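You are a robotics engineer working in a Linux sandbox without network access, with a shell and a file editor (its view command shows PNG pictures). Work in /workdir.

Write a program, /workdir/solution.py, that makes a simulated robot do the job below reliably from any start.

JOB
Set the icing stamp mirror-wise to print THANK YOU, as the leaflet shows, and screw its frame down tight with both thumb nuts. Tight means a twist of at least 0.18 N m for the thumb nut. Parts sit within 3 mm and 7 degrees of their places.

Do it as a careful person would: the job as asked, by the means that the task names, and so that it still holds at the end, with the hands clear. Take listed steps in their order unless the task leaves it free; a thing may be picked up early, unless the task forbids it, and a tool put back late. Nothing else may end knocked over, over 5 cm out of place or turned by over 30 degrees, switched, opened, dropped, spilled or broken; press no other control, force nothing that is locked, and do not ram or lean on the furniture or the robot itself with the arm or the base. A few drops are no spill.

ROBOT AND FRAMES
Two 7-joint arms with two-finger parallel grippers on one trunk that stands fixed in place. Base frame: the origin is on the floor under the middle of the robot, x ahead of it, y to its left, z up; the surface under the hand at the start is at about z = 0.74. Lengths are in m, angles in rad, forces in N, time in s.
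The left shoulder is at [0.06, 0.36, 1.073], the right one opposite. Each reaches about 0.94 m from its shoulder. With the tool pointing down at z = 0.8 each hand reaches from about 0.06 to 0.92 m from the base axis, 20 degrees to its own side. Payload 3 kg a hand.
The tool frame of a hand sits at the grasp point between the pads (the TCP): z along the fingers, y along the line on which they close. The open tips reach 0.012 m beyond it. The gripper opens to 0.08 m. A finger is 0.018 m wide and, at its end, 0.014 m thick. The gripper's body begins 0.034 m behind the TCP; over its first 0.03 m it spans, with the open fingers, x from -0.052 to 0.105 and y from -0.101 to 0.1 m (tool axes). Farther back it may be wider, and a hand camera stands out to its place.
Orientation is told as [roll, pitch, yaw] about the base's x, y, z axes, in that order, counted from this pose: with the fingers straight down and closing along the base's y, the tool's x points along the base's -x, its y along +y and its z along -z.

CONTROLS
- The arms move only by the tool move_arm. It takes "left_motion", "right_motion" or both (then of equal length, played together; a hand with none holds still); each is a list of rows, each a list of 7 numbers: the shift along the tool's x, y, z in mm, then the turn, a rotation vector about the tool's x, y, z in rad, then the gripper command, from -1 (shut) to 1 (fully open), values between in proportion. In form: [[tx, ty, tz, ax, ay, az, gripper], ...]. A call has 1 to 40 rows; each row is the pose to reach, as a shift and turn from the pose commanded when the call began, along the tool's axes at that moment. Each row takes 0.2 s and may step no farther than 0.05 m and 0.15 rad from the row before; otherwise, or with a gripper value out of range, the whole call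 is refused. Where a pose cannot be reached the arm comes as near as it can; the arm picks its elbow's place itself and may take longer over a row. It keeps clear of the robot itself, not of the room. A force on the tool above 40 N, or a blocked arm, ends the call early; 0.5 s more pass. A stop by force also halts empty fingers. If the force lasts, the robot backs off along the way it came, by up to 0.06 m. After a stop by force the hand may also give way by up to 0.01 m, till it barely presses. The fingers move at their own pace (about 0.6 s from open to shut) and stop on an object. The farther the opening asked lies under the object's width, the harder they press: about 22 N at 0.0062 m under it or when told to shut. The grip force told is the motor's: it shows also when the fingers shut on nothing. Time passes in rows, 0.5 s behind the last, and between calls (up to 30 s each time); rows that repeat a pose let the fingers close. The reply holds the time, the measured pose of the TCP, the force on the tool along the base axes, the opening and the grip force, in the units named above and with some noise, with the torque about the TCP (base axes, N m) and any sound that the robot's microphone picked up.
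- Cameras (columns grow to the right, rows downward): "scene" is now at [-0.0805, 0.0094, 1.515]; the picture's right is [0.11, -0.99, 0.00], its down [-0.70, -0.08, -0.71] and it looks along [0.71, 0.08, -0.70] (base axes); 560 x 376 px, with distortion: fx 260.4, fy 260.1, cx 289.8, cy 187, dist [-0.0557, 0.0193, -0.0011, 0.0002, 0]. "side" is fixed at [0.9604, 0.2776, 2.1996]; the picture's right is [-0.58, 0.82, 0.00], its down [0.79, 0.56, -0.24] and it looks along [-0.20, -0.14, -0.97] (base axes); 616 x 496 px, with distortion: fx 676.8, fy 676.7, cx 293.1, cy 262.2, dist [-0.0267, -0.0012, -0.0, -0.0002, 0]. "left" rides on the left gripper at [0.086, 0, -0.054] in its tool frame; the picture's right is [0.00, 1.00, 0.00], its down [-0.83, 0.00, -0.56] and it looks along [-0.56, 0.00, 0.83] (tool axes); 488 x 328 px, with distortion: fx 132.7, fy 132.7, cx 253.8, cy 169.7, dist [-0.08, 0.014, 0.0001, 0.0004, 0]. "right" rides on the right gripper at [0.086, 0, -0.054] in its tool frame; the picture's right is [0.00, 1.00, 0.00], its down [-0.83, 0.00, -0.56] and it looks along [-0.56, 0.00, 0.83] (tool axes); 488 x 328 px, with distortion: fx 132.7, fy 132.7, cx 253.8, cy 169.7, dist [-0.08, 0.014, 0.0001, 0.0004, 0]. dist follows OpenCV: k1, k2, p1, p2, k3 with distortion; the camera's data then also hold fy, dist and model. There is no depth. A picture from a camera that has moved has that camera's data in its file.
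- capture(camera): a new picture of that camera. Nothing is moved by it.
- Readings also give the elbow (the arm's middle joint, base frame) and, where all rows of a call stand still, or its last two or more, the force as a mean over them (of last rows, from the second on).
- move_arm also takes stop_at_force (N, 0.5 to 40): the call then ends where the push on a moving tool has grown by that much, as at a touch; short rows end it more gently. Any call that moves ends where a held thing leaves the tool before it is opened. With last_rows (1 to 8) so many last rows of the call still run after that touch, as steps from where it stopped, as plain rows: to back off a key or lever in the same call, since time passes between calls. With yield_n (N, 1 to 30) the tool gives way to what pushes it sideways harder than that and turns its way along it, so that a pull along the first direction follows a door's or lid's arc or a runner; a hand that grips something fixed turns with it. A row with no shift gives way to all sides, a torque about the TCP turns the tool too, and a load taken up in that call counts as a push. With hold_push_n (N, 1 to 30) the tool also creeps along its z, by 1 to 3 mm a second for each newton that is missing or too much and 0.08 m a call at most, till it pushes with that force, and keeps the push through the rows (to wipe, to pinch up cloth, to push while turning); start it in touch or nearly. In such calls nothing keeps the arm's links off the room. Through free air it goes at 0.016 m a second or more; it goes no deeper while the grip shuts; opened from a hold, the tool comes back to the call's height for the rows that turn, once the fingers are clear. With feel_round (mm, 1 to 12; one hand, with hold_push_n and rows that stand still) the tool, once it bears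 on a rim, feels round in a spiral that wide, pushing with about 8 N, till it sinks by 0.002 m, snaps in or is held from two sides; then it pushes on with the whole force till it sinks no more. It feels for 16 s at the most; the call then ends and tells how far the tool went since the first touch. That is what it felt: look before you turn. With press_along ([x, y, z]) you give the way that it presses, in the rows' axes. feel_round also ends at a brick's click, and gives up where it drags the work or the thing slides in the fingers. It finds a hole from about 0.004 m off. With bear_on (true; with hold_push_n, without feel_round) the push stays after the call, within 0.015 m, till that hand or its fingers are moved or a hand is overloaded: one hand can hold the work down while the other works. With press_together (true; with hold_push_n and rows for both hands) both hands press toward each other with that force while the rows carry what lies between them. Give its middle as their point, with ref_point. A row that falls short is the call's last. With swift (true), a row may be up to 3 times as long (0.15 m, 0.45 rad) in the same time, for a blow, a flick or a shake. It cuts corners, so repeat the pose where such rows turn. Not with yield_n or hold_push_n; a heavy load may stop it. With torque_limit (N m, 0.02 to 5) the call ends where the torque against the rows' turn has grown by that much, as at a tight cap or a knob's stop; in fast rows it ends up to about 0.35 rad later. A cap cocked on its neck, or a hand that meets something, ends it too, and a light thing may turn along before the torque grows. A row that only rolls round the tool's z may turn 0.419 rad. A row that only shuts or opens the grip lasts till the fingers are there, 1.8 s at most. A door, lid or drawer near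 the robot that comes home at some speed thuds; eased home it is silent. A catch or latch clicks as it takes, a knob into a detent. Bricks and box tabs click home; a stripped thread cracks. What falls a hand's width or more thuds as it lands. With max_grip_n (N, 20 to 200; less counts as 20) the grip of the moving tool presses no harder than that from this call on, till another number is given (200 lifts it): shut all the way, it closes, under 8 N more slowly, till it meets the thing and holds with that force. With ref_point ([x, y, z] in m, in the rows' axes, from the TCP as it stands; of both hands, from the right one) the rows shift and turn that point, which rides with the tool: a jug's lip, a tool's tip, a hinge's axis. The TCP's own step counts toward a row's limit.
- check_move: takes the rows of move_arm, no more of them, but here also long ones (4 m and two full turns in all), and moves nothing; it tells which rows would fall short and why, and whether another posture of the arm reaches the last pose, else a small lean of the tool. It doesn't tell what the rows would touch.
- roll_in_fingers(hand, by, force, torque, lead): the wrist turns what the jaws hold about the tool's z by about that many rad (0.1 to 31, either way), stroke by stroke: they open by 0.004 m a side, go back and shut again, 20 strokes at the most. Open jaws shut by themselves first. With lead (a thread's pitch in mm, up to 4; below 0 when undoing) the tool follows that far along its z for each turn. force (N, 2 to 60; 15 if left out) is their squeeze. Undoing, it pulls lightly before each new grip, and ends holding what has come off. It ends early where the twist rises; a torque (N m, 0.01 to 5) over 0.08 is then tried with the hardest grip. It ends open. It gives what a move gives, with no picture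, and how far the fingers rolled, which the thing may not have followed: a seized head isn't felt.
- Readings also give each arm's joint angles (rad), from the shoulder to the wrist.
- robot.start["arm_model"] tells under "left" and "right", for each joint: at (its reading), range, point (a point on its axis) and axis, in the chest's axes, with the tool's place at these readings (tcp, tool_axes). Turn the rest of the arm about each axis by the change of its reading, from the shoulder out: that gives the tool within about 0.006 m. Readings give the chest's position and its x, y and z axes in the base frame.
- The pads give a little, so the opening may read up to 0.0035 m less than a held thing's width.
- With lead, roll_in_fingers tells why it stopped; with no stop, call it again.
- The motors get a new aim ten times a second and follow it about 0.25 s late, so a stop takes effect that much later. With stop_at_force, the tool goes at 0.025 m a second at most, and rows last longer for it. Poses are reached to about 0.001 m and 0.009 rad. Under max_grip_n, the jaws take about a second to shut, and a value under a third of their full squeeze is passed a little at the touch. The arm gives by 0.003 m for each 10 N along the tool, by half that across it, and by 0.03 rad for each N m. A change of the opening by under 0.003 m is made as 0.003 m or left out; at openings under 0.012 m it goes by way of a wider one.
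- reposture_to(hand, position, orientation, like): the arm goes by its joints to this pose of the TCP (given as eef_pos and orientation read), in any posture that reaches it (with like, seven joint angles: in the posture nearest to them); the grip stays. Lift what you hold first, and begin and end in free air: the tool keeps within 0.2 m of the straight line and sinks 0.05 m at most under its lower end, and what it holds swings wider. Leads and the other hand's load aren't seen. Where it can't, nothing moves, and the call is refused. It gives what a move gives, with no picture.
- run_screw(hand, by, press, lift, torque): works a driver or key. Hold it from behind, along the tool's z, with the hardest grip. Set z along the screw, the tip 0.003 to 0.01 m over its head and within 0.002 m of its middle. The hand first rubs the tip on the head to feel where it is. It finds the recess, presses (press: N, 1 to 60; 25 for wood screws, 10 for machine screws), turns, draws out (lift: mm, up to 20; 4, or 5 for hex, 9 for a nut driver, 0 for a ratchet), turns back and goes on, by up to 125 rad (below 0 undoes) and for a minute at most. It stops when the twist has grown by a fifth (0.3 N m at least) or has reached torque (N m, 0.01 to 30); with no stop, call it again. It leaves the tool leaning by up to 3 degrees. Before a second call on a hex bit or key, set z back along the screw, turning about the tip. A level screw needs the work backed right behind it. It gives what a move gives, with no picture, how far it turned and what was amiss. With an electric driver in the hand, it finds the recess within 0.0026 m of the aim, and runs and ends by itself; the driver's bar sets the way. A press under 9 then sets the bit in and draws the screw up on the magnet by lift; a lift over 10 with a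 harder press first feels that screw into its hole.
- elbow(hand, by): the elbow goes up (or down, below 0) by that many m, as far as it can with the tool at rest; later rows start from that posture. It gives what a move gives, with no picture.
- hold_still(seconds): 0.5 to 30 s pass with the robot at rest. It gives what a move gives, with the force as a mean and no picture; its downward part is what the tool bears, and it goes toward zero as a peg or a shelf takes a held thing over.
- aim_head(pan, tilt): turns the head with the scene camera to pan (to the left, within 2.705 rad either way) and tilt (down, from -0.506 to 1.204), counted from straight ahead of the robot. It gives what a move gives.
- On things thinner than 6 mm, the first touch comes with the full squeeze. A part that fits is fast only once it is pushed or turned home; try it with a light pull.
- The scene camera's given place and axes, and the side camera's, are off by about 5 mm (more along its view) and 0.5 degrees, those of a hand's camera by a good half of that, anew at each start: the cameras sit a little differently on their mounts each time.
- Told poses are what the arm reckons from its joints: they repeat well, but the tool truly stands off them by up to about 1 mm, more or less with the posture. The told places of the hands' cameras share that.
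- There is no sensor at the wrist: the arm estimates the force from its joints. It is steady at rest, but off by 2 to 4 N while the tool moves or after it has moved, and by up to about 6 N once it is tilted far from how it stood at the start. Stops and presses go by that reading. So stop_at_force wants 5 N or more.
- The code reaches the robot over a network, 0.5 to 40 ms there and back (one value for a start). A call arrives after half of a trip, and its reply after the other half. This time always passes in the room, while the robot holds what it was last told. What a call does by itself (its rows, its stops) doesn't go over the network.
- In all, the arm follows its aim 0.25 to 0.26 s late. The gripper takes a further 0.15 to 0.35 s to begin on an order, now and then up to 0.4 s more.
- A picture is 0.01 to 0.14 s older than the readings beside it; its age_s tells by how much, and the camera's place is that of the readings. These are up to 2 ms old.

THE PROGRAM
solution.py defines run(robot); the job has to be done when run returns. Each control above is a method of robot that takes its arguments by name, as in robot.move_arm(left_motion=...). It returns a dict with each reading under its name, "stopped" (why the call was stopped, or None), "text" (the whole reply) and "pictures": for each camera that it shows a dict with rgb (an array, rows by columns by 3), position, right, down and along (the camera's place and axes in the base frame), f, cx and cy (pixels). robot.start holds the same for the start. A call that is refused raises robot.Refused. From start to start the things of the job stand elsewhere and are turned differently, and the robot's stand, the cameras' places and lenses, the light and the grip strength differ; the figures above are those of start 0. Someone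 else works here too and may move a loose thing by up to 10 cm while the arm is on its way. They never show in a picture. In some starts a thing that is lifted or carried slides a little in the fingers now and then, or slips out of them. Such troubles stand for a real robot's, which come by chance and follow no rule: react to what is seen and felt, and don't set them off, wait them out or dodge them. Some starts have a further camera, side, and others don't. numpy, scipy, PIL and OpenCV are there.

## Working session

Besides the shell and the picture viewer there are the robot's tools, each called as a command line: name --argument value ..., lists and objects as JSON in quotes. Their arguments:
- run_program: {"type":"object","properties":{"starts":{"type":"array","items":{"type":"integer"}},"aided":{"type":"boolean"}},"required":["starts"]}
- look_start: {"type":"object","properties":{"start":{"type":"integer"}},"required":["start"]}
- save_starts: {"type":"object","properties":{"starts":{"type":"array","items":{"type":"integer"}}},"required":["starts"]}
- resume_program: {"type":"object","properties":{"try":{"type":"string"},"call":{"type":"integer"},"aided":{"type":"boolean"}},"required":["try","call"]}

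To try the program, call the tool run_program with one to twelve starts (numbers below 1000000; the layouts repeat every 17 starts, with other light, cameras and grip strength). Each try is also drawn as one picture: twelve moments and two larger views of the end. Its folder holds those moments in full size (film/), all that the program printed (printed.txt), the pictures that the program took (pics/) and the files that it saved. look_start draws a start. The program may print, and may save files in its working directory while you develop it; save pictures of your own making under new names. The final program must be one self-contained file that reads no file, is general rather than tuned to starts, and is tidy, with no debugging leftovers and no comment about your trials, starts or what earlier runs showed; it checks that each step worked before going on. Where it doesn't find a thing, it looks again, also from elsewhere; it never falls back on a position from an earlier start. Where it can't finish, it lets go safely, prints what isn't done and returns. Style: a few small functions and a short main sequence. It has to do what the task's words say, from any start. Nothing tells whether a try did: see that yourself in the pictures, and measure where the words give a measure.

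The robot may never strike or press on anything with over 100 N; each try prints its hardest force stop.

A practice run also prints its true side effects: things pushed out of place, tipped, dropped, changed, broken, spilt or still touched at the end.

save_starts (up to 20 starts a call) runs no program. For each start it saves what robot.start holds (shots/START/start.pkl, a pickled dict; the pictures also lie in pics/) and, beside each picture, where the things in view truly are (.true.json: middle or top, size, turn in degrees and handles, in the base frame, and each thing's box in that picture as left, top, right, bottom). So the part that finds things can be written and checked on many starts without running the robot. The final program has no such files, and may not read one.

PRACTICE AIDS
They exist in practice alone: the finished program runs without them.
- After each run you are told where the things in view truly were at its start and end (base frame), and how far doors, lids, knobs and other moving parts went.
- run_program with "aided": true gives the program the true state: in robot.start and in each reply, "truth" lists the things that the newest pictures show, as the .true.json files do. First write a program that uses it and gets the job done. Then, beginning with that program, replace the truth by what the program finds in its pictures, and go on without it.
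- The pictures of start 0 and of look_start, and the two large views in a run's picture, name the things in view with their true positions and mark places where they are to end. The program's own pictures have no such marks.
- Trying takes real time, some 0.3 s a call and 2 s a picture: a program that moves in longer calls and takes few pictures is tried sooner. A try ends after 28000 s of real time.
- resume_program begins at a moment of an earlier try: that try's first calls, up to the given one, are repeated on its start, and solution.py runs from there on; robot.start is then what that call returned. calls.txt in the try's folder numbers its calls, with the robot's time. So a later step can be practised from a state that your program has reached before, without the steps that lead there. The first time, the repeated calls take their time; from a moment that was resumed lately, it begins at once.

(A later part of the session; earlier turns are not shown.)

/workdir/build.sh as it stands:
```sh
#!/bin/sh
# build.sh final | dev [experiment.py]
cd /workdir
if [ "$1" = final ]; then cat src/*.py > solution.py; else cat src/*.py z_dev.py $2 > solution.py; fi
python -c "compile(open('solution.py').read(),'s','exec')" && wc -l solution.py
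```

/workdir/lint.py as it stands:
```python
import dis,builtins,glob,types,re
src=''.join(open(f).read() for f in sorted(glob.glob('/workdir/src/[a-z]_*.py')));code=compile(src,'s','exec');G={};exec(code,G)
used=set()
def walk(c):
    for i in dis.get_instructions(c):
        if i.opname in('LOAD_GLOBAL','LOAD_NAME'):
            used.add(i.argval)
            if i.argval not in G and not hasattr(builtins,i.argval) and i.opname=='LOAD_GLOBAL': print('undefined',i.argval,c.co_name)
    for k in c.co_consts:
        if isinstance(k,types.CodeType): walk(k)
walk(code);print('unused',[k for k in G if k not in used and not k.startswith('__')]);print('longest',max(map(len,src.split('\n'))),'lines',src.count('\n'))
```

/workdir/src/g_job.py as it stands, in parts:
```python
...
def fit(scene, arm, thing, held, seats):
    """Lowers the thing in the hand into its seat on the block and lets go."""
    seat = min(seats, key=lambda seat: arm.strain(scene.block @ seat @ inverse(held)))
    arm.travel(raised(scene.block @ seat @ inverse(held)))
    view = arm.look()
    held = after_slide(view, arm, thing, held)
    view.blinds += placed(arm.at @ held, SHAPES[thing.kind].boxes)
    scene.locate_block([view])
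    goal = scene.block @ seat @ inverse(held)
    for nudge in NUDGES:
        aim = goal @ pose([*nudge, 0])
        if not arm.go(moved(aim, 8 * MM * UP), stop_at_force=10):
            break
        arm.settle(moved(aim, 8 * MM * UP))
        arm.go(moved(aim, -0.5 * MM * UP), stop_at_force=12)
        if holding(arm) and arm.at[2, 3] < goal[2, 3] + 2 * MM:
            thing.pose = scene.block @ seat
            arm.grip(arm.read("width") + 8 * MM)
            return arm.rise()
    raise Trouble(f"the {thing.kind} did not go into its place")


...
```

```bash
cd /workdir && cat src/f_scene.py z_dev.py
```

```text
# ---------------------------------------------------------------- keeping track of the table

LOOSE_COUNT = 12
SURE, LIKELY, POSSIBLE = 0.75, 0.55, 0.4  # Merits of a fit.
SURVEY = [(-0.18, 0.1, 0), (-0.18, 0.3, 0), (-0.04, 0.3, 0), (-0.04, 0.1, 0),
          (0.07, 0.1, np.pi), (0.07, 0.3, np.pi), (0.18, 0.3, np.pi), (0.18, 0.1, np.pi)]
CLOSE_UPS = [(0, 0.015), (2.1, 0.015), (np.pi, 0.08), (4.2, 0.015)]
ROUND_SLAB = [(-np.pi / 2, 0.04), (0, 0.03), (np.pi / 2, 0.04), (np.pi, 0.05)]
OVER_BLOCK = [(0, 0), (np.pi / 2, 0.04)]
SHIFTS = (0, 0.04, -0.04)  # By how much the camera's stations move when it has to look again.


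class Scene:
    """The arms, and where everything was last seen."""

    def __init__(self, robot):
        self.arms = [Arm(robot, "left"), Arm(robot, "right")]
        self.board = self.block = self.frame = self.frame_rest = None
        self.loose, self.fitted, self.framed = [], [], False

    def use(self, arm):
        """Clears the table for one arm, which then comes first in the list."""
        self.arms.sort(key=lambda other: other is not arm)
        self.arms[1].park()
        return arm

    def arm_on(self, side):
        return max(self.arms, key=lambda arm: arm.side * side)

    @property
    def covered(self):
        """Whether the frame hides the block."""
        return self.block is not None and apart(self.frame, self.block) < 0.06

    def fitted_boxes(self):
        return [solid for kind, seat in self.fitted for solid in placed(self.block @ seat, SHAPES[kind].boxes)]

    def boxes(self, without=None):
        boxes = placed(self.block, BLOCK_BOXES) + placed(self.frame, [PLATE, *LIPS]) + self.fitted_boxes()
        return boxes + [solid for thing in self.loose if thing is not without
                        for solid in placed(thing.pose, SHAPES[thing.kind].boxes)]

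    def boxes_round(self, point, without=None):
        return [solid for solid in self.boxes(without)
                if np.linalg.norm(solid.pose[:3, 3] - point) < 0.05 + solid.half.max()]

    def relief(self, thing, without=None):
        """The table, with room kept for the leaflet that slopes up behind the board, and for the walls."""
        behind = max(0.2, carry(inverse(self.board), thing.pose[:3, 3])[1] + 0.024)
        leaflet = self.board @ pose([0, behind, TABLE - BOARD_TOP], rot([np.radians(52), 0, 0]))
        walls = [box((x - 50, x + 50), (-400, 400), (0, 400)) for x in (-600, 600)]
        return Relief(self.boxes(without) + placed(self.board, BOARD.boxes + walls) + placed(self.frame_rest, [PLATE])
                      + placed(self.block, [PLATE]) + placed(leaflet, [box((-600, 600), (10, 400), (-10, 0))]))

    def ground(self, point):
        """About the height on which something rests at a point."""
        for slab in (self.frame, self.block, self.frame_rest):
            if (abs(carry(inverse(slab), point)[:2]) < PLATE.half[:2]).all():
                return slab[2, 3]
        return (TABLE + BOARD_TOP) / 2

    def locate_block(self, views):
        if self.framed:
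            self.block = locate(views, STAMP, self.block, self.arms[1].hand)
            self.frame = self.block @ FRAME_SEAT
        else:
            self.block = locate(views, BLOCK, self.block, self.fitted_boxes())

    def known(self, point, without=None):
        places = [thing.pose for thing in self.loose if thing is not without] + [self.block @ seat for _, seat in self.fitted]
        return any(np.linalg.norm((T[:3, 3] - point)[:2]) < 0.016 for T in places)


def locate(views, shape, T, others=(), slack=FLAT):
    """The pose of the board, the block or the frame, which has to be near the one given."""
    T = refine(views, shape, T, slack, others, radii=COARSE_TO_FINE)
    if agreement(views, shape, T[None]).item() < 0.3:
        raise Trouble("a part of the stamp is not where it was seen")
    return T


def spot_frame(views):
    """The frame, which lies on its rest unless it has fallen on to the board or the tiles, or leans between."""
    def fit(height, lean, slack):
        rough = spot_slab(views, STEEL, PLATE.half[:2], height) @ pose(rotation=rot([lean, 0, 0]))
        T = refine(views, FRAME, rough, slack, radii=COARSE_TO_FINE)
        return agreement(views, FRAME, T[None]).item(), T

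    fits = [fit(FRAME_TOP, 0, FLAT)]
    if fits[0][0] < SURE:
        fits += [fit(height, lean, FREE) for height in (0.76, 0.773, 0.786, 0.799) for lean in (-0.2, 0, 0.2, 0.4)]
    return max(fits, key=lambda fit: fit[0])[1]


def overview(scene, shift):
    """Finds the board, the frame and the block from high up."""
    views = [scene.use(arm).look_at([0.58 - shift, (0.15 - shift) * arm.side], 0, 0, 1.02) for arm in list(scene.arms)]
    scene.board = locate(views, BOARD, spot_slab(views, BLUE, (0.3, 0.165), BOARD_TOP))
    scene.arm_on(1).room = scene.board[1, 3] + WALL
    if scene.framed:
        scene.block = spot_slab(views, STEEL, PLATE.half[:2], BLOCK_TOP + FRAME_SEAT[2, 3]) @ inverse(FRAME_SEAT)
    else:
        scene.frame = spot_frame(views)
        if scene.covered:
            return
        scene.block = spot_slab(views, TEAL, (0.108, 0.049), BLOCK_TOP)
    scene.locate_block(views)


def calibrate(scene, arm):
    """Measures how the camera sits on a hand, from views of the block from all sides."""
    views = scene.use(arm).look_round(scene.block[:3, 3], ROUND_SLAB, CRUISE)
    arm.mount += mount_error(views, [locate([view], BLOCK, locate([view], BLOCK, scene.block, slack=FREE), slack=FREE) for view in views])
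    scene.locate_block(views)


def settled(views, merit, kind, T, others):
    """A fit, made exact by knowing that a thing which is nearly level stands flat on the board or the table."""
    if kind == "nut" and T[2, 2] < 0:
        T = T @ pose(rotation=DOWN)
    if tilt(T) < 0.22:
        half = 5.5 * MM if kind == "nut" else 10 * MM
        foot = T[2, 3] - half
        level = min((TABLE, BOARD_TOP), key=lambda z: abs(z - foot)) if foot < BOARD_TOP + 6 * MM else foot
        T = refine(views, SHAPES[kind], pose([*T[:2, 3], level + half], spin(heading(T))), FLAT, others, radii=(2, 1.5))
    return Thing(merit, kind, T)


def notice(scene, views):
    """Looks in the views for the tiles and nuts that are missing. Gives the spots where they still may be."""
    doubtful = []
    for spot in sorted(busy_spots(views), key=lambda spot: scene.ground(spot) > BOARD_TOP):
        centre = np.r_[spot[:2], scene.ground(spot) + 11 * MM]
        close = best_views(views, centre, 4)
        if len(close) > 1 and not scene.known(centre):
            others = scene.boxes_round(centre)
            thing = settled(close, *recognise(close, centre, WIDE, others), others)
            if thing.merit < POSSIBLE:
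                doubtful.append(centre)
            elif not scene.known(thing.pose[:3, 3]):
                scene.loose.append(thing)
        if sum(thing.merit > LIKELY for thing in scene.loose) + len(scene.fitted) >= LOOSE_COUNT:
            return []
    return [centre for centre in doubtful if scene.ground(centre) < BOARD_TOP]


def survey(scene, shift):
    """Looks over the whole table from near by, and takes stock of the tiles and nuts."""
    views = [scene.use(arm).look_at(scene.board[:2, 3] + [x + shift, (y + shift) * arm.side], yaw, 0.086, 0.875)
             for arm in list(scene.arms) for x, y, yaw in SURVEY]
    scene.board = locate(views, BOARD, scene.board)
    if not scene.framed:
        scene.frame = locate(views, FRAME, scene.frame)
    closes = [best_views(views, thing.pose[:3, 3], 4) for thing in scene.loose]
    scene.loose = [thing for thing, close in zip(scene.loose, closes)
                   if close and best_fit(close, [(0, thing.kind, thing.pose)], 1, ())[0] > LIKELY]
    for rank, centre in enumerate(notice(scene, views)[:8]):
        if not scene.known(centre):
            scene.loose.append(Thing(POSSIBLE / (2 + rank), "tile", pose(centre)))


def examine(scene, arm, thing):
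    """Looks at a thing from several sides. Gives what is there now, if anything."""
    centre = thing.pose[:3, 3]
    views = scene.use(arm).look_round(centre, CLOSE_UPS[:4 if thing.kind == "tile" else 3], max(0.825, centre[2] + 0.055))
    unclear = [other for other in scene.loose if other is not thing and other.merit < POSSIBLE and apart(other.pose, thing.pose) < 0.045]
    scene.loose = [other for other in scene.loose if other not in (thing, *unclear)]
    others = scene.boxes_round(centre)
    fit = recognise(views, centre, NEAR, others)
    if fit[0] < LIKELY:
        fit = max(fit, recognise(views, centre, WIDE, others), key=lambda fit: fit[0])
    thing = settled(views, *fit, others)
    found = thing.merit > POSSIBLE and not scene.known(thing.pose[:3, 3])
    if found:
        scene.loose.append(thing)
    if unclear or not found:
        notice(scene, views)
    return thing if found else None


def find(scene, kind, goals):
    """A loose thing of a kind, just examined, or else a tipped tile that may turn out to be it."""
    def handiness(arm):
        reach = np.linalg.norm(thing.pose[:3, 3] - arm.shoulder)
        return 200 * max(reach - 0.84, 0) + min(fitting_strain(arm, thing.fitting_holds, goals).min(), 2) + reach

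    def promising(thing):
        return thing.kind == kind or (thing.kind == "tile" and kind != "nut")

    def rank(thing):
        return thing.kind == kind, promising(thing), min(thing.merit, LIKELY), -apart(thing.pose, goals[0])

    for shift in SHIFTS:
        tried = []
        while options := [thing for thing in scene.loose if thing not in tried and (promising(thing) or thing.merit < SURE or shift)]:
            thing = max(options, key=rank)
            seen = examine(scene, min(scene.arms, key=handiness), thing)
            if seen and promising(seen):
                return seen
            tried.append(seen)
            gone = not seen and thing.merit > LIKELY and not any(other.kind == kind for other in scene.loose)
            if gone or len(tried) > 2 * LOOSE_COUNT:
                break
        overview(scene, shift)
        survey(scene, shift)
    raise Trouble(f"the {kind} was not found")


# ================================================================ development only
import resource, pickle, time, traceback, functools
np.set_printoptions(suppress=True, linewidth=220, precision=2)
_log = open('log.txt', 'w'); _S = {'truth': {}, 'views': [], 'tag': '', 'calls': 0, 't': 0}
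def log(*a): print('[%d %.0fs]' % (_S['calls'], _S['t']), *a, file=_log, flush=True)
def fmt(T): return '(%.1f %.1f %.1f yaw %.1f tilt %.1f)' % (*(T[:3, 3] * 1e3), np.degrees(heading(T)), np.degrees(tilt(T)))
def ftool(T):
    l, y = lean_and_yaw(T); return '(%.1f %.1f %.1f yaw %.1f lean %.0f)' % (*(T[:3, 3] * 1e3), np.degrees(y), np.degrees(l @ spin(y)[:, 1]))
def true_near(p, word=''):
    L = [t for t in _S.get('last', []) if (word in t['name'] if word else 'tile' in t['name'] or 'nut' in t['name'])]
    if not L: return ''
    t = min(L, key=lambda t: np.linalg.norm(np.array(t['centre']) - p))
    return 'TRUE %s d=%s yaw %s tilt %s' % (t['name'], ((np.array(t['centre']) - p) * 1e3).round(1), t['yaw'], t['tilt'])
class Proxy:
    def __init__(s, robot): s._r = robot; s.start = robot.start; s.Refused = robot.Refused
    def __getattr__(s, name):
        f = getattr(s._r, name)
        def g(**kw):
            r = f(**kw); _S['calls'] += 1; _S['t'] = r.get('t', _S['t'])
            if name == 'capture' and 'truth' in r: _S['last'] = r['truth']
            if 'left_elbow' in r:
                if r['left_elbow'][1] > 0.425 and 'left' in str(kw) or r['right_elbow'][1] < -0.46 and 'right' in str(kw): log('    ELBOW', name, r['left_elbow'], r['right_elbow'], r['left_eef_pos'], r['right_eef_pos'])
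                _S['grip'] = max(_S.get('grip', 0), r['left_gripper_force'], r['right_gripper_force'])
                _S['el'] = max(_S.get('el', 0), r['left_elbow'][1]); _S['er'] = min(_S.get('er', 0), r['right_elbow'][1]); _S['ne'] = _S.get('ne', 0) + (name == 'elbow')
            extra = [l for l in r.get('text', '').split('\n') if not l.startswith(('left', 'right', 'chest', 'head', 't:'))]
            if name != 'capture' and (r.get('stopped') or extra): log('   ', name, extra)
            return r
        return g
def safely(f, *a, **k):
    try: f and f(*a, **k)
    except Exception as e: log('HOOK', repr(e))
def hook(owner, name, before=None, after=None):
    get = (lambda: globals()[name]) if owner is None else (lambda: getattr(owner, name))
    try: f = get()
    except (KeyError, AttributeError): return
    @functools.wraps(f)
    def g(*a, **k):
        safely(before, *a, **k)
        try: r = f(*a, **k)
        except Trouble as e:
            if not getattr(e, 'told', 0): log('TROUBLE in', name, e); e.told = 1; _S['nt'] = _S.get('nt', 0) + 1
            raise
        safely(after, r, *a, **k)
        return r
    globals().__setitem__(name, g) if owner is None else setattr(owner, name, g)
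def tag(t): _S['tag'] = t
def keep_view(v, arm):
    if arm.opening == 0 and arm.read('width') > 0.001 and _S.get('last'):
        t = min(_S['last'], key=lambda t: np.linalg.norm(np.array(t.get('centre', (9, 9, 9))) - arm.at[:3, 3]))
        log('  in hand', t['name'], carry(inverse(arm.at), t['centre']) * 1e3, 'yaw', t['yaw'], 'tilt', t['tilt'], 'w', arm.read('width'))
    _S['views'].append(dict(rgb=cv2.imencode('.png', np.uint8(v.rgb))[1], told=v.told, focus=v.focus, centre=v.centre, lens=v.lens, mount=arm.mount, blinds=[tuple(b) for b in v.blinds],
                            tag=_S['tag'], hand=arm.name, at=arm.at, width=arm.read('width'), truth=_S.get('last'), call=_S['calls']))
def state(scene, note):
    pickle.dump(dict(board=scene.board, block=scene.block, frame=scene.frame, frame_rest=scene.frame_rest, fitted=list(scene.fitted), framed=scene.framed,
                     loose=[(t.merit, t.kind, t.pose) for t in scene.loose], arms=[(a.name, a.mount, a.opening, a.aim, a.eye) for a in scene.arms]), open('state_%d.pkl' % _S['calls'], 'wb'))
    log('STATE', note)
def restore(robot, path):
    d = pickle.loads(path); pics = robot.start.setdefault('pictures', {})
    for h in ('left', 'right'):
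        pics.setdefault(h, {'position': np.zeros(3)})
    robot.start.setdefault('arm_model', {h: {'point': [None, [0.06, y, 0]]} for h, y in (('left', .36), ('right', -.36))})
    if 'left_eef_pos' not in robot.start: robot.start.update(robot.hold_still(seconds=0.5), pictures=pics)
    scene = Scene(robot)
    for k in ('board', 'block', 'frame', 'frame_rest', 'fitted', 'framed'): setattr(scene, k, d[k])
    scene.loose = [Thing(*t) for t in d['loose']]; A = {a.name: a for a in scene.arms}; scene.arms = [A[a[0]] for a in d['arms']]
    for a, (_, m, o, aim, eye) in zip(scene.arms, d['arms']): a.mount, a.opening, a.aim, a.eye = m, o, aim, eye
    scene.arm_on(1).room = scene.board[1, 3] + WALL
    return scene
def show(t): return '%s %.2f %s' % (t.kind, t.merit, fmt(t.pose)) if t else 'nothing'
hook(Arm, 'look', after=keep_view)
def joints(r, arm, *a, **k):
    j = arm.read('joint angles'); P = arm.posture(arm.at); _S['j6'] = min(_S.get('j6', 9), j[5]); _S['j5'] = max(_S.get('j5', 0), abs(j[4]))
    if abs(j[4]) > 1.3 or j[5] < 0.15 or abs(j[6] - P.roll) > 0.35 or _S.get('loud'): log('  JOINTS', arm.name, np.array(j), 'model roll %.2f bend %.2f' % P[1:], ftool(arm.at))
hook(Arm, 'travel', after=joints); hook(Arm, 'rise'); hook(Arm, 'untangle', lambda arm: log('UNTANGLE', arm.name, arm.read('joint angles')), lambda r, arm: log(' untangled', arm.read('joint angles'), ftool(arm.at)))
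hook(None, 'overview', lambda *a: tag('overview'), lambda r, s, *a: log('overview', fmt(s.board), fmt(s.block), fmt(s.frame)))
hook(None, 'calibrate', lambda *a: tag('calibrate'), lambda r, s, arm: log('mount', arm.name, arm.mount * 1e3, fmt(s.block), true_near(s.block[:3, 3], 'block')))
hook(None, 'draw_block_near', lambda *a: tag('draw'), lambda r, s: log('drawn', fmt(s.block), true_near(s.block[:3, 3], 'block')))
def loose(s): return ' '.join('%s:%.2f(%.0f,%.0f)' % (t.kind, t.merit, *t.pose[:2, 3] * 1e3) for t in s.loose)
hook(None, 'survey', lambda *a: (tag('survey'), log('survey')), lambda r, s, *a: log('loose', loose(s)))
hook(None, 'notice', after=lambda r, s, v: len(v) < 9 and log('noticed', loose(s)))
hook(None, 'examine', lambda s, arm, t: tag('examine ' + t.kind), lambda r, s, arm, t: log('examine', arm.name, t.kind, '->', show(r), true_near((r or t).pose[:3, 3])))
hook(None, 'plan_fitting', after=lambda r, *a: r.cost > 8 and log(' fitting cost %.1f' % r.cost))
hook(None, 'plan_regrasp', after=lambda r, *a: log(' regrasp cost %.1f' % r.cost, r.arm.name, ftool(r.release)))
hook(None, 'take', lambda arm, g: tag('take') or log(' take', arm.name, ftool(g.tool), 'open %.0f cost %.1f' % (g.opening * 1e3, g.cost)), lambda r, arm, g: log(' held', r[:3, 3] * 1e3, 'width', arm.read('width'), arm.read('gripper_force')))
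hook(None, 'fit', lambda s, arm, t, *a: tag('fit ' + t.kind))
hook(None, 'check_seat', lambda s, arm, t, *a: tag('check ' + t.kind), lambda r, s, arm, t, seats: log(' check', r, fmt(inverse(s.block) @ t.pose), true_near(t.pose[:3, 3])))
hook(None, 'bring', lambda s, k, *a: state(s, 'bring ' + k))
for _n in ('screw_on', 'tighten'): hook(None, _n, (lambda n: lambda s, arm: (state(s, n + arm.name), tag('screw')))(_n), (lambda n: lambda r, s, arm: log(n, arm.name, r, truth('nut'), truth('stamp')))(_n))
hook(None, 'looks_like', after=lambda r, v, k, T: log('   looks', k, '%.2f' % (yellowness(v, T) if k == 'nut' else likeness(v, k, T))))
hook(None, 'check_type', lambda *a: tag('type'))
hook(None, 'lay_frame', lambda s: (state(s, 'frame'), tag('frame')))
for _n in ('check_frame', 'lower_frame'): hook(None, _n, (lambda n: lambda *a: tag('frame'))(_n), (lambda n: lambda r, s, *a: log(' ' + n, r, fmt(inverse(s.block @ FRAME_SEAT) @ s.frame), true_near(s.frame[:3, 3], 'stamp frame')))(_n))
hook(None, 'refine', after=lambda r, v, shape, T, *a, **k: shape is RIM and log('  rim %.2f' % agreement(v, RIM, r[None]).item(), fmt(inverse(T) @ r)))
hook(None, 'reach_for_nut', after=lambda r, s, arm: log(' holder', [arm.readings[('left' if arm.side < 0 else 'right') + k] for k in ('_eef_pos', '_contact_force', '_orientation', '_elbow')], fmt(s.block)))
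def truth(word): return ' '.join('%s %s yaw %s tilt %s;' % (t['name'], t['centre'], t['yaw'], t['tilt']) for t in _S.get('last', []) if word in t['name'])
hook(None, 'nut_gap', after=lambda r, s, arm: log(' gap', arm.name, r and r * 1e3, truth('nut')))
hook(None, 'after_slide', after=lambda r, v, arm, t, h: apart(r, h) and log(' SLID', apart(r, h) * 1e3))
hook(None, 'spot_frame', after=lambda r, v: log(' spot_frame', fmt(r), '%.2f' % agreement(v, FRAME, r[None]).item(), truth('stamp frame')))
hook(None, 'wring', after=lambda r, s, arm, *a: log(' wring', a, r))
def nut_yaws(): return [(t['yaw'], t['centre']) for t in _S.get('last', []) if 'nut' in t['name'] or 'block' in t['name']]
hook(Arm, 'roll', after=lambda r, arm, *a, **k: log(' roll', r, ftool(arm.at), arm.read('width'), arm.read('moment'), [arm.readings[('left' if arm.side < 0 else 'right') + k] for k in ('_eef_pos', '_contact_force', '_orientation')]))
hook(Scene, 'locate_block', after=lambda r, s, v: s.framed and log('   true', fmt(s.block), nut_yaws()))
hook(None, 'persist', after=None); hook(None, 'let_go', lambda arm: log('let_go', arm.name, holding(arm)))
hook(None, 'find'); hook(None, 'handle'); hook(None, 'put_down')
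hook(None, 'locate', after=lambda r, v, shape, T, *a, **k: _S['tag'].split()[0] not in ('calibrate',) and log('  locate', [n for n in ('BOARD', 'BLOCK', 'FRAME', 'STAMP') if globals()[n] is shape][0], len(v), '%.2f' % agreement(v, shape, r[None]).item(), 'moved', (r[:3, 3] - T[:3, 3]) * 1e3, '%.2f' % np.degrees(heading(r) - heading(T))))
def _go(r, arm, T, **k):
    if k and (not r or _S['tag'].split()[0] in ('fit', 'draw', 'frame', 'screw')): log('  go', r, ftool(T), 'err', (arm.at[:3, 3] - T[:3, 3]) * 1e3, 'F', arm.read('contact_force'))
hook(Arm, 'go', after=_go)
_run = run
def run(robot):
    t0 = time.time()
    try: globals().get('experiment', _run)(Proxy(robot))
    except Exception: log(traceback.format_exc()); print(traceback.format_exc()[-250:])
    print('grip', _S.get('grip'), 'elbow', _S.get('el'), 'troubles', _S.get('nt', 0))
    log('END real %.0f cpu %.0f pictures %d' % (time.time() - t0, time.process_time(), len(_S['views'])), 'rss', resource.getrusage(0).ru_maxrss // 1000, 'elbows', _S.get('el'), _S.get('er'), _S.get('ne'), 'j5', _S.get('j5'), 'j6', _S.get('j6'))
    pickle.dump(_S['views'], open('views.pkl', 'wb'))
```

```bash
cd /workdir && cp -r src src_bak5 && sed -i 's/if holding(arm) and arm.at\[2, 3\] < goal\[2, 3\] + 2 \* MM:/if holding(arm) and arm.at[2, 3] < goal[2, 3] + 3 * MM:/' src/g_job.py && diff -r src src_bak5; ./build.sh dev && python lint.py; ls runs | tail -5
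```

```text
diff -r src/g_job.py src_bak5/g_job.py
65c65
<         if holding(arm) and arm.at[2, 3] < goal[2, 3] + 3 * MM:
---
>         if holding(arm) and arm.at[2, 3] < goal[2, 3] + 2 * MM:
1615 solution.py
unused ['run']
longest 138 lines 1497
036_start27
036_start35
036_start46
036_start50
037_start12
```

run_program --starts '[52,67,51,54,58,59]' --aided true

```text
start 52: the program ran to its end; ended at 1623 s after 932 calls; force stops 0; side effects: none; picture: runs/038_start52/film.png
truly, at the start (base frame, m): stamp block middle [0.765, -0.055, 0.771], turned -90.0 degrees; letter t tile middle [0.548, 0.191, 0.764], turned -130.0 degrees; letter h tile middle [0.632, -0.27, 0.764], turned 163.0 degrees; letter a tile middle [0.892, -0.301, 0.751], turned -61.0 degrees; letter n tile middle [0.887, 0.123, 0.752], turned -19.0 degrees; letter k tile middle [0.719, 0.098, 0.764], turned 161.0 degrees; heart tile middle [0.526, -0.27, 0.752], turned 8.0 degrees; letter y tile middle [0.565, -0.191, 0.764], turned 3.0 degrees; letter o tile middle [0.635, 0.238, 0.764], turned 38.0 degrees; letter u tile middle [0.731, -0.332, 0.764], turned -162.0 degrees; heart tile middle [0.76, 0.242, 0.764], turned 60.0 degrees; stamp frame middle [0.61, -0.055, 0.771], turned -90.0 degrees; thumb nut middle [0.615, 0.179, 0.757], turned -169.0 degrees; thumb nut middle [0.8, -0.361, 0.754], turned -9.0 degrees; frame rest middle [0.61, -0.055, 0.758], turned -90.0 degrees; blue prep board middle [0.705, -0.055, 0.746], turned -90.0 degrees
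truly, at the end (base frame, m): stamp block middle [0.755, -0.058, 0.771], turned -91.0 degrees; letter t tile middle [0.777, -0.104, 0.784], turned -91.0 degrees; letter h tile middle [0.777, -0.081, 0.784], turned -91.0 degrees; letter a tile middle [0.778, -0.058, 0.784], turned -91.0 degrees; letter n tile middle [0.778, -0.035, 0.784], turned 89.0 degrees; letter k tile middle [0.778, -0.012, 0.784], turned -91.0 degrees; heart tile middle [0.733, -0.104, 0.784], turned -91.0 degrees; letter y tile middle [0.733, -0.081, 0.784], turned -91.0 degrees; letter o tile middle [0.734, -0.058, 0.784], turned -91.0 degrees; letter u tile middle [0.734, -0.035, 0.784], turned -91.0 degrees; heart tile middle [0.734, -0.012, 0.784], turned -91.0 degrees; stamp frame middle [0.755, -0.058, 0.784], turned -91.0 degrees; thumb nut middle [0.756, 0.036, 0.785], turned 150.0 degrees; thumb nut middle [0.754, -0.152, 0.785], turned 37.0 degrees; door lever middle [0.389, 0.572, 1.021], turned to -0.0 degrees (shut 0.0, open 40.0)
truly, parts that move: door lever turns from 0 (shut) to 40 (open) degrees: -0 at the start, -0 to -0 on the way, -0 at the end
Done: the stamp is set and screwed down.
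grip 32.7 elbow 0.3811 troubles 0

start 67: the program ran to its end; ended at 2096 s after 1198 calls; force stops 1, the hardest at 40 N; side effects: none; picture: runs/038_start67/film.png
truly, at the start (base frame, m): stamp block middle [0.767, -0.052, 0.771], turned -92.0 degrees; letter t tile middle [0.81, 0.18, 0.764], turned -6.0 degrees; letter h tile middle [0.851, -0.393, 0.751], turned 7.0 degrees; letter a tile middle [0.866, -0.19, 0.764], turned -100.0 degrees; letter n tile middle [0.67, 0.235, 0.764], turned -135.0 degrees; letter k tile middle [0.867, -0.102, 0.764], turned -111.0 degrees; heart tile middle [0.823, -0.21, 0.764], turned 6.0 degrees; letter y tile middle [0.87, -0.055, 0.764], turned 134.0 degrees; letter o tile middle [0.566, 0.179, 0.764], turned -170.0 degrees; letter u tile middle [0.754, -0.329, 0.764], turned 2.0 degrees; heart tile middle [0.778, 0.269, 0.75], turned 94.0 degrees; stamp frame middle [0.612, -0.047, 0.771], turned -92.0 degrees; thumb nut middle [0.743, 0.135, 0.757], turned -165.0 degrees; thumb nut middle [0.69, -0.203, 0.757], turned -129.0 degrees; frame rest middle [0.612, -0.047, 0.758], turned -92.0 degrees; blue prep board middle [0.707, -0.05, 0.746], turned -92.0 degrees
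truly, at the end (base frame, m): stamp block middle [0.807, -0.079, 0.771], turned -135.0 degrees; letter t tile middle [0.79, -0.127, 0.784], turned -135.0 degrees; letter h tile middle [0.806, -0.11, 0.784], turned -135.0 degrees; heart tile middle [0.823, -0.03, 0.784], turned -135.0 degrees; letter y tile middle [0.774, -0.079, 0.784], turned -135.0 degrees; letter o tile middle [0.791, -0.063, 0.784], turned -135.0 degrees; letter u tile middle [0.807, -0.047, 0.784], turned -135.0 degrees; heart tile middle [0.758, -0.096, 0.784], turned -135.0 degrees; stamp frame middle [0.807, -0.078, 0.784], turned -134.0 degrees; thumb nut middle [0.873, -0.012, 0.785], turned 115.0 degrees; thumb nut middle [0.74, -0.145, 0.785], turned 145.0 degrees; door lever middle [0.389, 0.572, 1.021], turned to -0.0 degrees (shut 0.0, open 40.0)
truly, parts that move: door lever turns from 0 (shut) to 40 (open) degrees: -0 at the start, -0 to -0 on the way, -0 at the end
Stopped, because row 3 steps farther than a row can; nothing moved. Not done: tightening the right nut.
grip 27.8 elbow 0.3981 troubles 4

start 51: the program ran to its end; ended at 1548 s after 846 calls; force stops 0; side effects: none; picture: runs/038_start51/film.png
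truly, at the start (base frame, m): stamp block middle [0.751, 0.077, 0.771], turned 90.0 degrees; letter t tile middle [0.625, 0.406, 0.764], turned 47.0 degrees; letter h tile middle [0.524, 0.017, 0.75], turned 38.0 degrees; letter a tile middle [0.852, -0.027, 0.764], turned 162.0 degrees; letter n tile middle [0.852, 0.404, 0.764], turned -169.0 degrees; letter k tile middle [0.69, 0.387, 0.764], turned 93.0 degrees; heart tile middle [0.63, -0.111, 0.764], turned 24.0 degrees; letter y tile middle [0.856, -0.093, 0.764], turned -84.0 degrees; letter o tile middle [0.731, 0.274, 0.764], turned 31.0 degrees; letter u tile middle [0.751, -0.197, 0.758], turned -32.0 degrees; heart tile middle [0.784, 0.4, 0.764], turned -60.0 degrees; stamp frame middle [0.614, 0.107, 0.771], turned -87.0 degrees; thumb nut middle [0.579, 0.34, 0.757], turned 149.0 degrees; thumb nut middle [0.577, -0.07, 0.757], turned -97.0 degrees; frame rest middle [0.614, 0.107, 0.758], turned -87.0 degrees; blue prep board middle [0.709, 0.113, 0.746], turned -87.0 degrees
truly, at the end (base frame, m): stamp block middle [0.758, 0.072, 0.771], turned 86.0 degrees; letter t tile middle [0.777, 0.025, 0.784], turned -94.0 degrees; letter h tile middle [0.779, 0.048, 0.784], turned -94.0 degrees; letter a tile middle [0.78, 0.071, 0.784], turned -94.0 degrees; letter n tile middle [0.782, 0.094, 0.784], turned 86.0 degrees; letter k tile middle [0.784, 0.116, 0.784], turned -94.0 degrees; heart tile middle [0.74, 0.119, 0.784], turned -94.0 degrees; letter y tile middle [0.735, 0.051, 0.784], turned -94.0 degrees; letter o tile middle [0.737, 0.074, 0.784], turned -94.0 degrees; letter u tile middle [0.738, 0.097, 0.784], turned -94.0 degrees; heart tile middle [0.733, 0.028, 0.784], turned -94.0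 degrees; stamp frame middle [0.758, 0.072, 0.784], turned -94.0 degrees; thumb nut middle [0.765, 0.166, 0.785], turned 102.0 degrees; thumb nut middle [0.752, -0.021, 0.785], turned -143.0 degrees; door lever middle [0.389, 0.722, 1.021], turned to -0.0 degrees (shut 0.0, open 40.0)
truly, parts that move: door lever turns from 0 (shut) to 40 (open) degrees: -0 at the start, -0 to -0 on the way, -0 at the end
Done: the stamp is set and screwed down.
grip 35.9 elbow 0.4292 troubles 0

start 54: the program ran to its end; ended at 1633 s after 909 calls; force stops 0; side effects: none; picture: runs/038_start54/film.png
truly, at the start (base frame, m): stamp block middle [0.765, 0.045, 0.771], turned -90.0 degrees; letter t tile middle [0.901, 0.339, 0.75], turned -36.0 degrees; letter h tile middle [0.715, -0.127, 0.764], turned 67.0 degrees; letter a tile middle [0.541, -0.12, 0.764], turned 141.0 degrees; letter n tile middle [0.696, 0.193, 0.764], turned -142.0 degrees; letter k tile middle [0.685, 0.335, 0.764], turned -77.0 degrees; heart tile middle [0.861, -0.045, 0.764], turned 89.0 degrees; letter y tile middle [0.654, -0.194, 0.764], turned 26.0 degrees; letter o tile middle [0.763, 0.334, 0.764], turned 116.0 degrees; letter u tile middle [0.77, -0.269, 0.752], turned -89.0 degrees; heart tile middle [0.754, 0.199, 0.764], turned -9.0 degrees; stamp frame middle [0.61, 0.045, 0.771], turned -90.0 degrees; thumb nut middle [0.628, 0.286, 0.757], turned -73.0 degrees; thumb nut middle [0.575, -0.209, 0.757], turned 57.0 degrees; frame rest middle [0.61, 0.045, 0.758], turned -90.0 degrees; blue prep board middle [0.705, 0.045, 0.746], turned -90.0 degrees
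truly, at the end (base frame, m): stamp block middle [0.758, 0.036, 0.771], turned -94.0 degrees; letter t tile middle [0.777, -0.012, 0.784], turned -94.0 degrees; letter h tile middle [0.779, 0.011, 0.784], turned -94.0 degrees; letter a tile middle [0.78, 0.034, 0.784], turned -94.0 degrees; letter n tile middle [0.782, 0.057, 0.784], turned -94.0 degrees; letter k tile middle [0.784, 0.08, 0.784], turned -94.0 degrees; heart tile middle [0.733, -0.008, 0.784], turned -94.0 degrees; letter y tile middle [0.735, 0.015, 0.784], turned -94.0 degrees; letter o tile middle [0.736, 0.037, 0.784], turned 86.0 degrees; letter u tile middle [0.738, 0.06, 0.784], turned -94.0 degrees; heart tile middle [0.74, 0.083, 0.784], turned -94.0 degrees; stamp frame middle [0.758, 0.036, 0.784], turned -94.0 degrees; thumb nut middle [0.765, 0.13, 0.785], turned -119.0 degrees; thumb nut middle [0.751, -0.058, 0.785], turned 13.0 degrees; door lever middle [0.389, 0.672, 1.021], turned to -0.0 degrees (shut 0.0, open 40.0)
truly, parts that move: door lever turns from 0 (shut) to 40 (open) degrees: -0 at the start, -0 to -0 on the way, -0 at the end
Done: the stamp is set and screwed down.
grip 28.7 elbow 0.4199 troubles 1

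start 58: the program ran to its end; ended at 1829 s after 1025 calls; force stops 0; side effects: none; picture: runs/038_start58/film.png
truly, at the start (base frame, m): stamp block middle [0.758, 0.103, 0.771], turned -90.0 degrees; letter t tile middle [0.893, 0.255, 0.751], turned -121.0 degrees; letter h tile middle [0.603, -0.073, 0.764], turned -69.0 degrees; letter a tile middle [0.811, -0.082, 0.764], turned 24.0 degrees; letter n tile middle [0.709, 0.376, 0.764], turned -177.0 degrees; letter k tile middle [0.723, 0.302, 0.764], turned 39.0 degrees; heart tile middle [0.604, -0.238, 0.752], turned -81.0 degrees; letter y tile middle [0.793, -0.179, 0.764], turned -20.0 degrees; letter o tile middle [0.799, 0.273, 0.764], turned -104.0 degrees; letter u tile middle [0.728, -0.154, 0.764], turned 113.0 degrees; heart tile middle [0.756, 0.399, 0.764], turned 147.0 degrees; stamp frame middle [0.603, 0.103, 0.771], turned -90.0 degrees; thumb nut middle [0.554, 0.295, 0.757], turned 8.0 degrees; thumb nut middle [0.715, -0.049, 0.757], turned -87.0 degrees; frame rest middle [0.603, 0.103, 0.758], turned -90.0 degrees; blue prep board middle [0.698, 0.103, 0.746], turned -90.0 degrees
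truly, at the end (base frame, m): stamp block middle [0.763, 0.102, 0.771], turned -93.0 degrees; letter t tile middle [0.783, 0.055, 0.784], turned -93.0 degrees; letter h tile middle [0.784, 0.078, 0.784], turned 87.0 degrees; letter a tile middle [0.785, 0.101, 0.784], turned -93.0 degrees; letter n tile middle [0.786, 0.124, 0.784], turned -93.0 degrees; letter k tile middle [0.787, 0.147, 0.784], turned -93.0 degrees; heart tile middle [0.744, 0.149, 0.784], turned -93.0 degrees; letter y tile middle [0.74, 0.08, 0.784], turned -93.0 degrees; letter o tile middle [0.742, 0.103, 0.784], turned 87.0 degrees; letter u tile middle [0.743, 0.126, 0.784], turned -93.0 degrees; heart tile middle [0.739, 0.057, 0.784], turned -93.0 degrees; stamp frame middle [0.764, 0.103, 0.784], turned -92.0 degrees; thumb nut middle [0.767, 0.196, 0.785], turned -27.0 degrees; thumb nut middle [0.759, 0.008, 0.785], turned -151.0 degrees; door lever middle [0.389, 0.722, 1.021], turned to -0.0 degrees (shut 0.0, open 40.0)
truly, parts that move: door lever turns from 0 (shut) to 40 (open) degrees: -0 at the start, -0 to -0 on the way, -0 at the end
Done: the stamp is set and screwed down.
grip 26.7 elbow 0.5191 troubles 0

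start 59: the program ran to its end; ended at 1762 s after 999 calls; force stops 0; side effects: none; picture: runs/038_start59/film.png
truly, at the start (base frame, m): stamp block middle [0.763, 0.055, 0.771], turned -91.0 degrees; letter t tile middle [0.614, 0.262, 0.764], turned 113.0 degrees; letter h tile middle [0.799, -0.092, 0.764], turned -75.0 degrees; letter a tile middle [0.848, -0.074, 0.764], turned 116.0 degrees; letter n tile middle [0.606, 0.346, 0.764], turned -47.0 degrees; letter k tile middle [0.897, 0.225, 0.75], turned 157.0 degrees; heart tile middle [0.676, -0.097, 0.764], turned 82.0 degrees; letter y tile middle [0.526, 0.05, 0.752], turned 179.0 degrees; letter o tile middle [0.597, 0.199, 0.764], turned 81.0 degrees; letter u tile middle [0.747, -0.293, 0.752], turned -82.0 degrees; heart tile middle [0.701, 0.211, 0.764], turned -108.0 degrees; stamp frame middle [0.608, 0.058, 0.771], turned -91.0 degrees; thumb nut middle [0.797, 0.32, 0.757], turned -97.0 degrees; thumb nut middle [0.862, 0.021, 0.757], turned 63.0 degrees; frame rest middle [0.608, 0.058, 0.758], turned -91.0 degrees; blue prep board middle [0.703, 0.056, 0.746], turned -91.0 degrees
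truly, at the end (base frame, m): stamp block middle [0.754, 0.055, 0.771], turned -95.0 degrees; letter t tile middle [0.772, 0.007, 0.784], turned -95.0 degrees; letter h tile middle [0.774, 0.03, 0.784], turned 85.0 degrees; letter a tile middle [0.776, 0.053, 0.784], turned -95.0 degrees; letter n tile middle [0.778, 0.076, 0.784], turned -95.0 degrees; letter k tile middle [0.78, 0.099, 0.784], turned -95.0 degrees; heart tile middle [0.729, 0.011, 0.784], turned -95.0 degrees; letter y tile middle [0.731, 0.034, 0.784], turned -95.0 degrees; letter o tile middle [0.733, 0.056, 0.784], turned 85.0 degrees; letter u tile middle [0.734, 0.079, 0.784], turned -95.0 degrees; heart tile middle [0.736, 0.102, 0.784], turned -95.0 degrees; stamp frame middle [0.754, 0.055, 0.784], turned -95.0 degrees; thumb nut middle [0.762, 0.149, 0.785], turned -148.0 degrees; thumb nut middle [0.747, -0.039, 0.785], turned -84.0 degrees; door lever middle [0.389, 0.672, 1.021], turned to -0.0 degrees (shut 0.0, open 40.0)
truly, parts that move: door lever turns from 0 (shut) to 40 (open) degrees: -0 at the start, -0 to -0 on the way, -0 at the end
Done: the stamp is set and screwed down.
grip 43.8 elbow 0.413 troubles 1
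```

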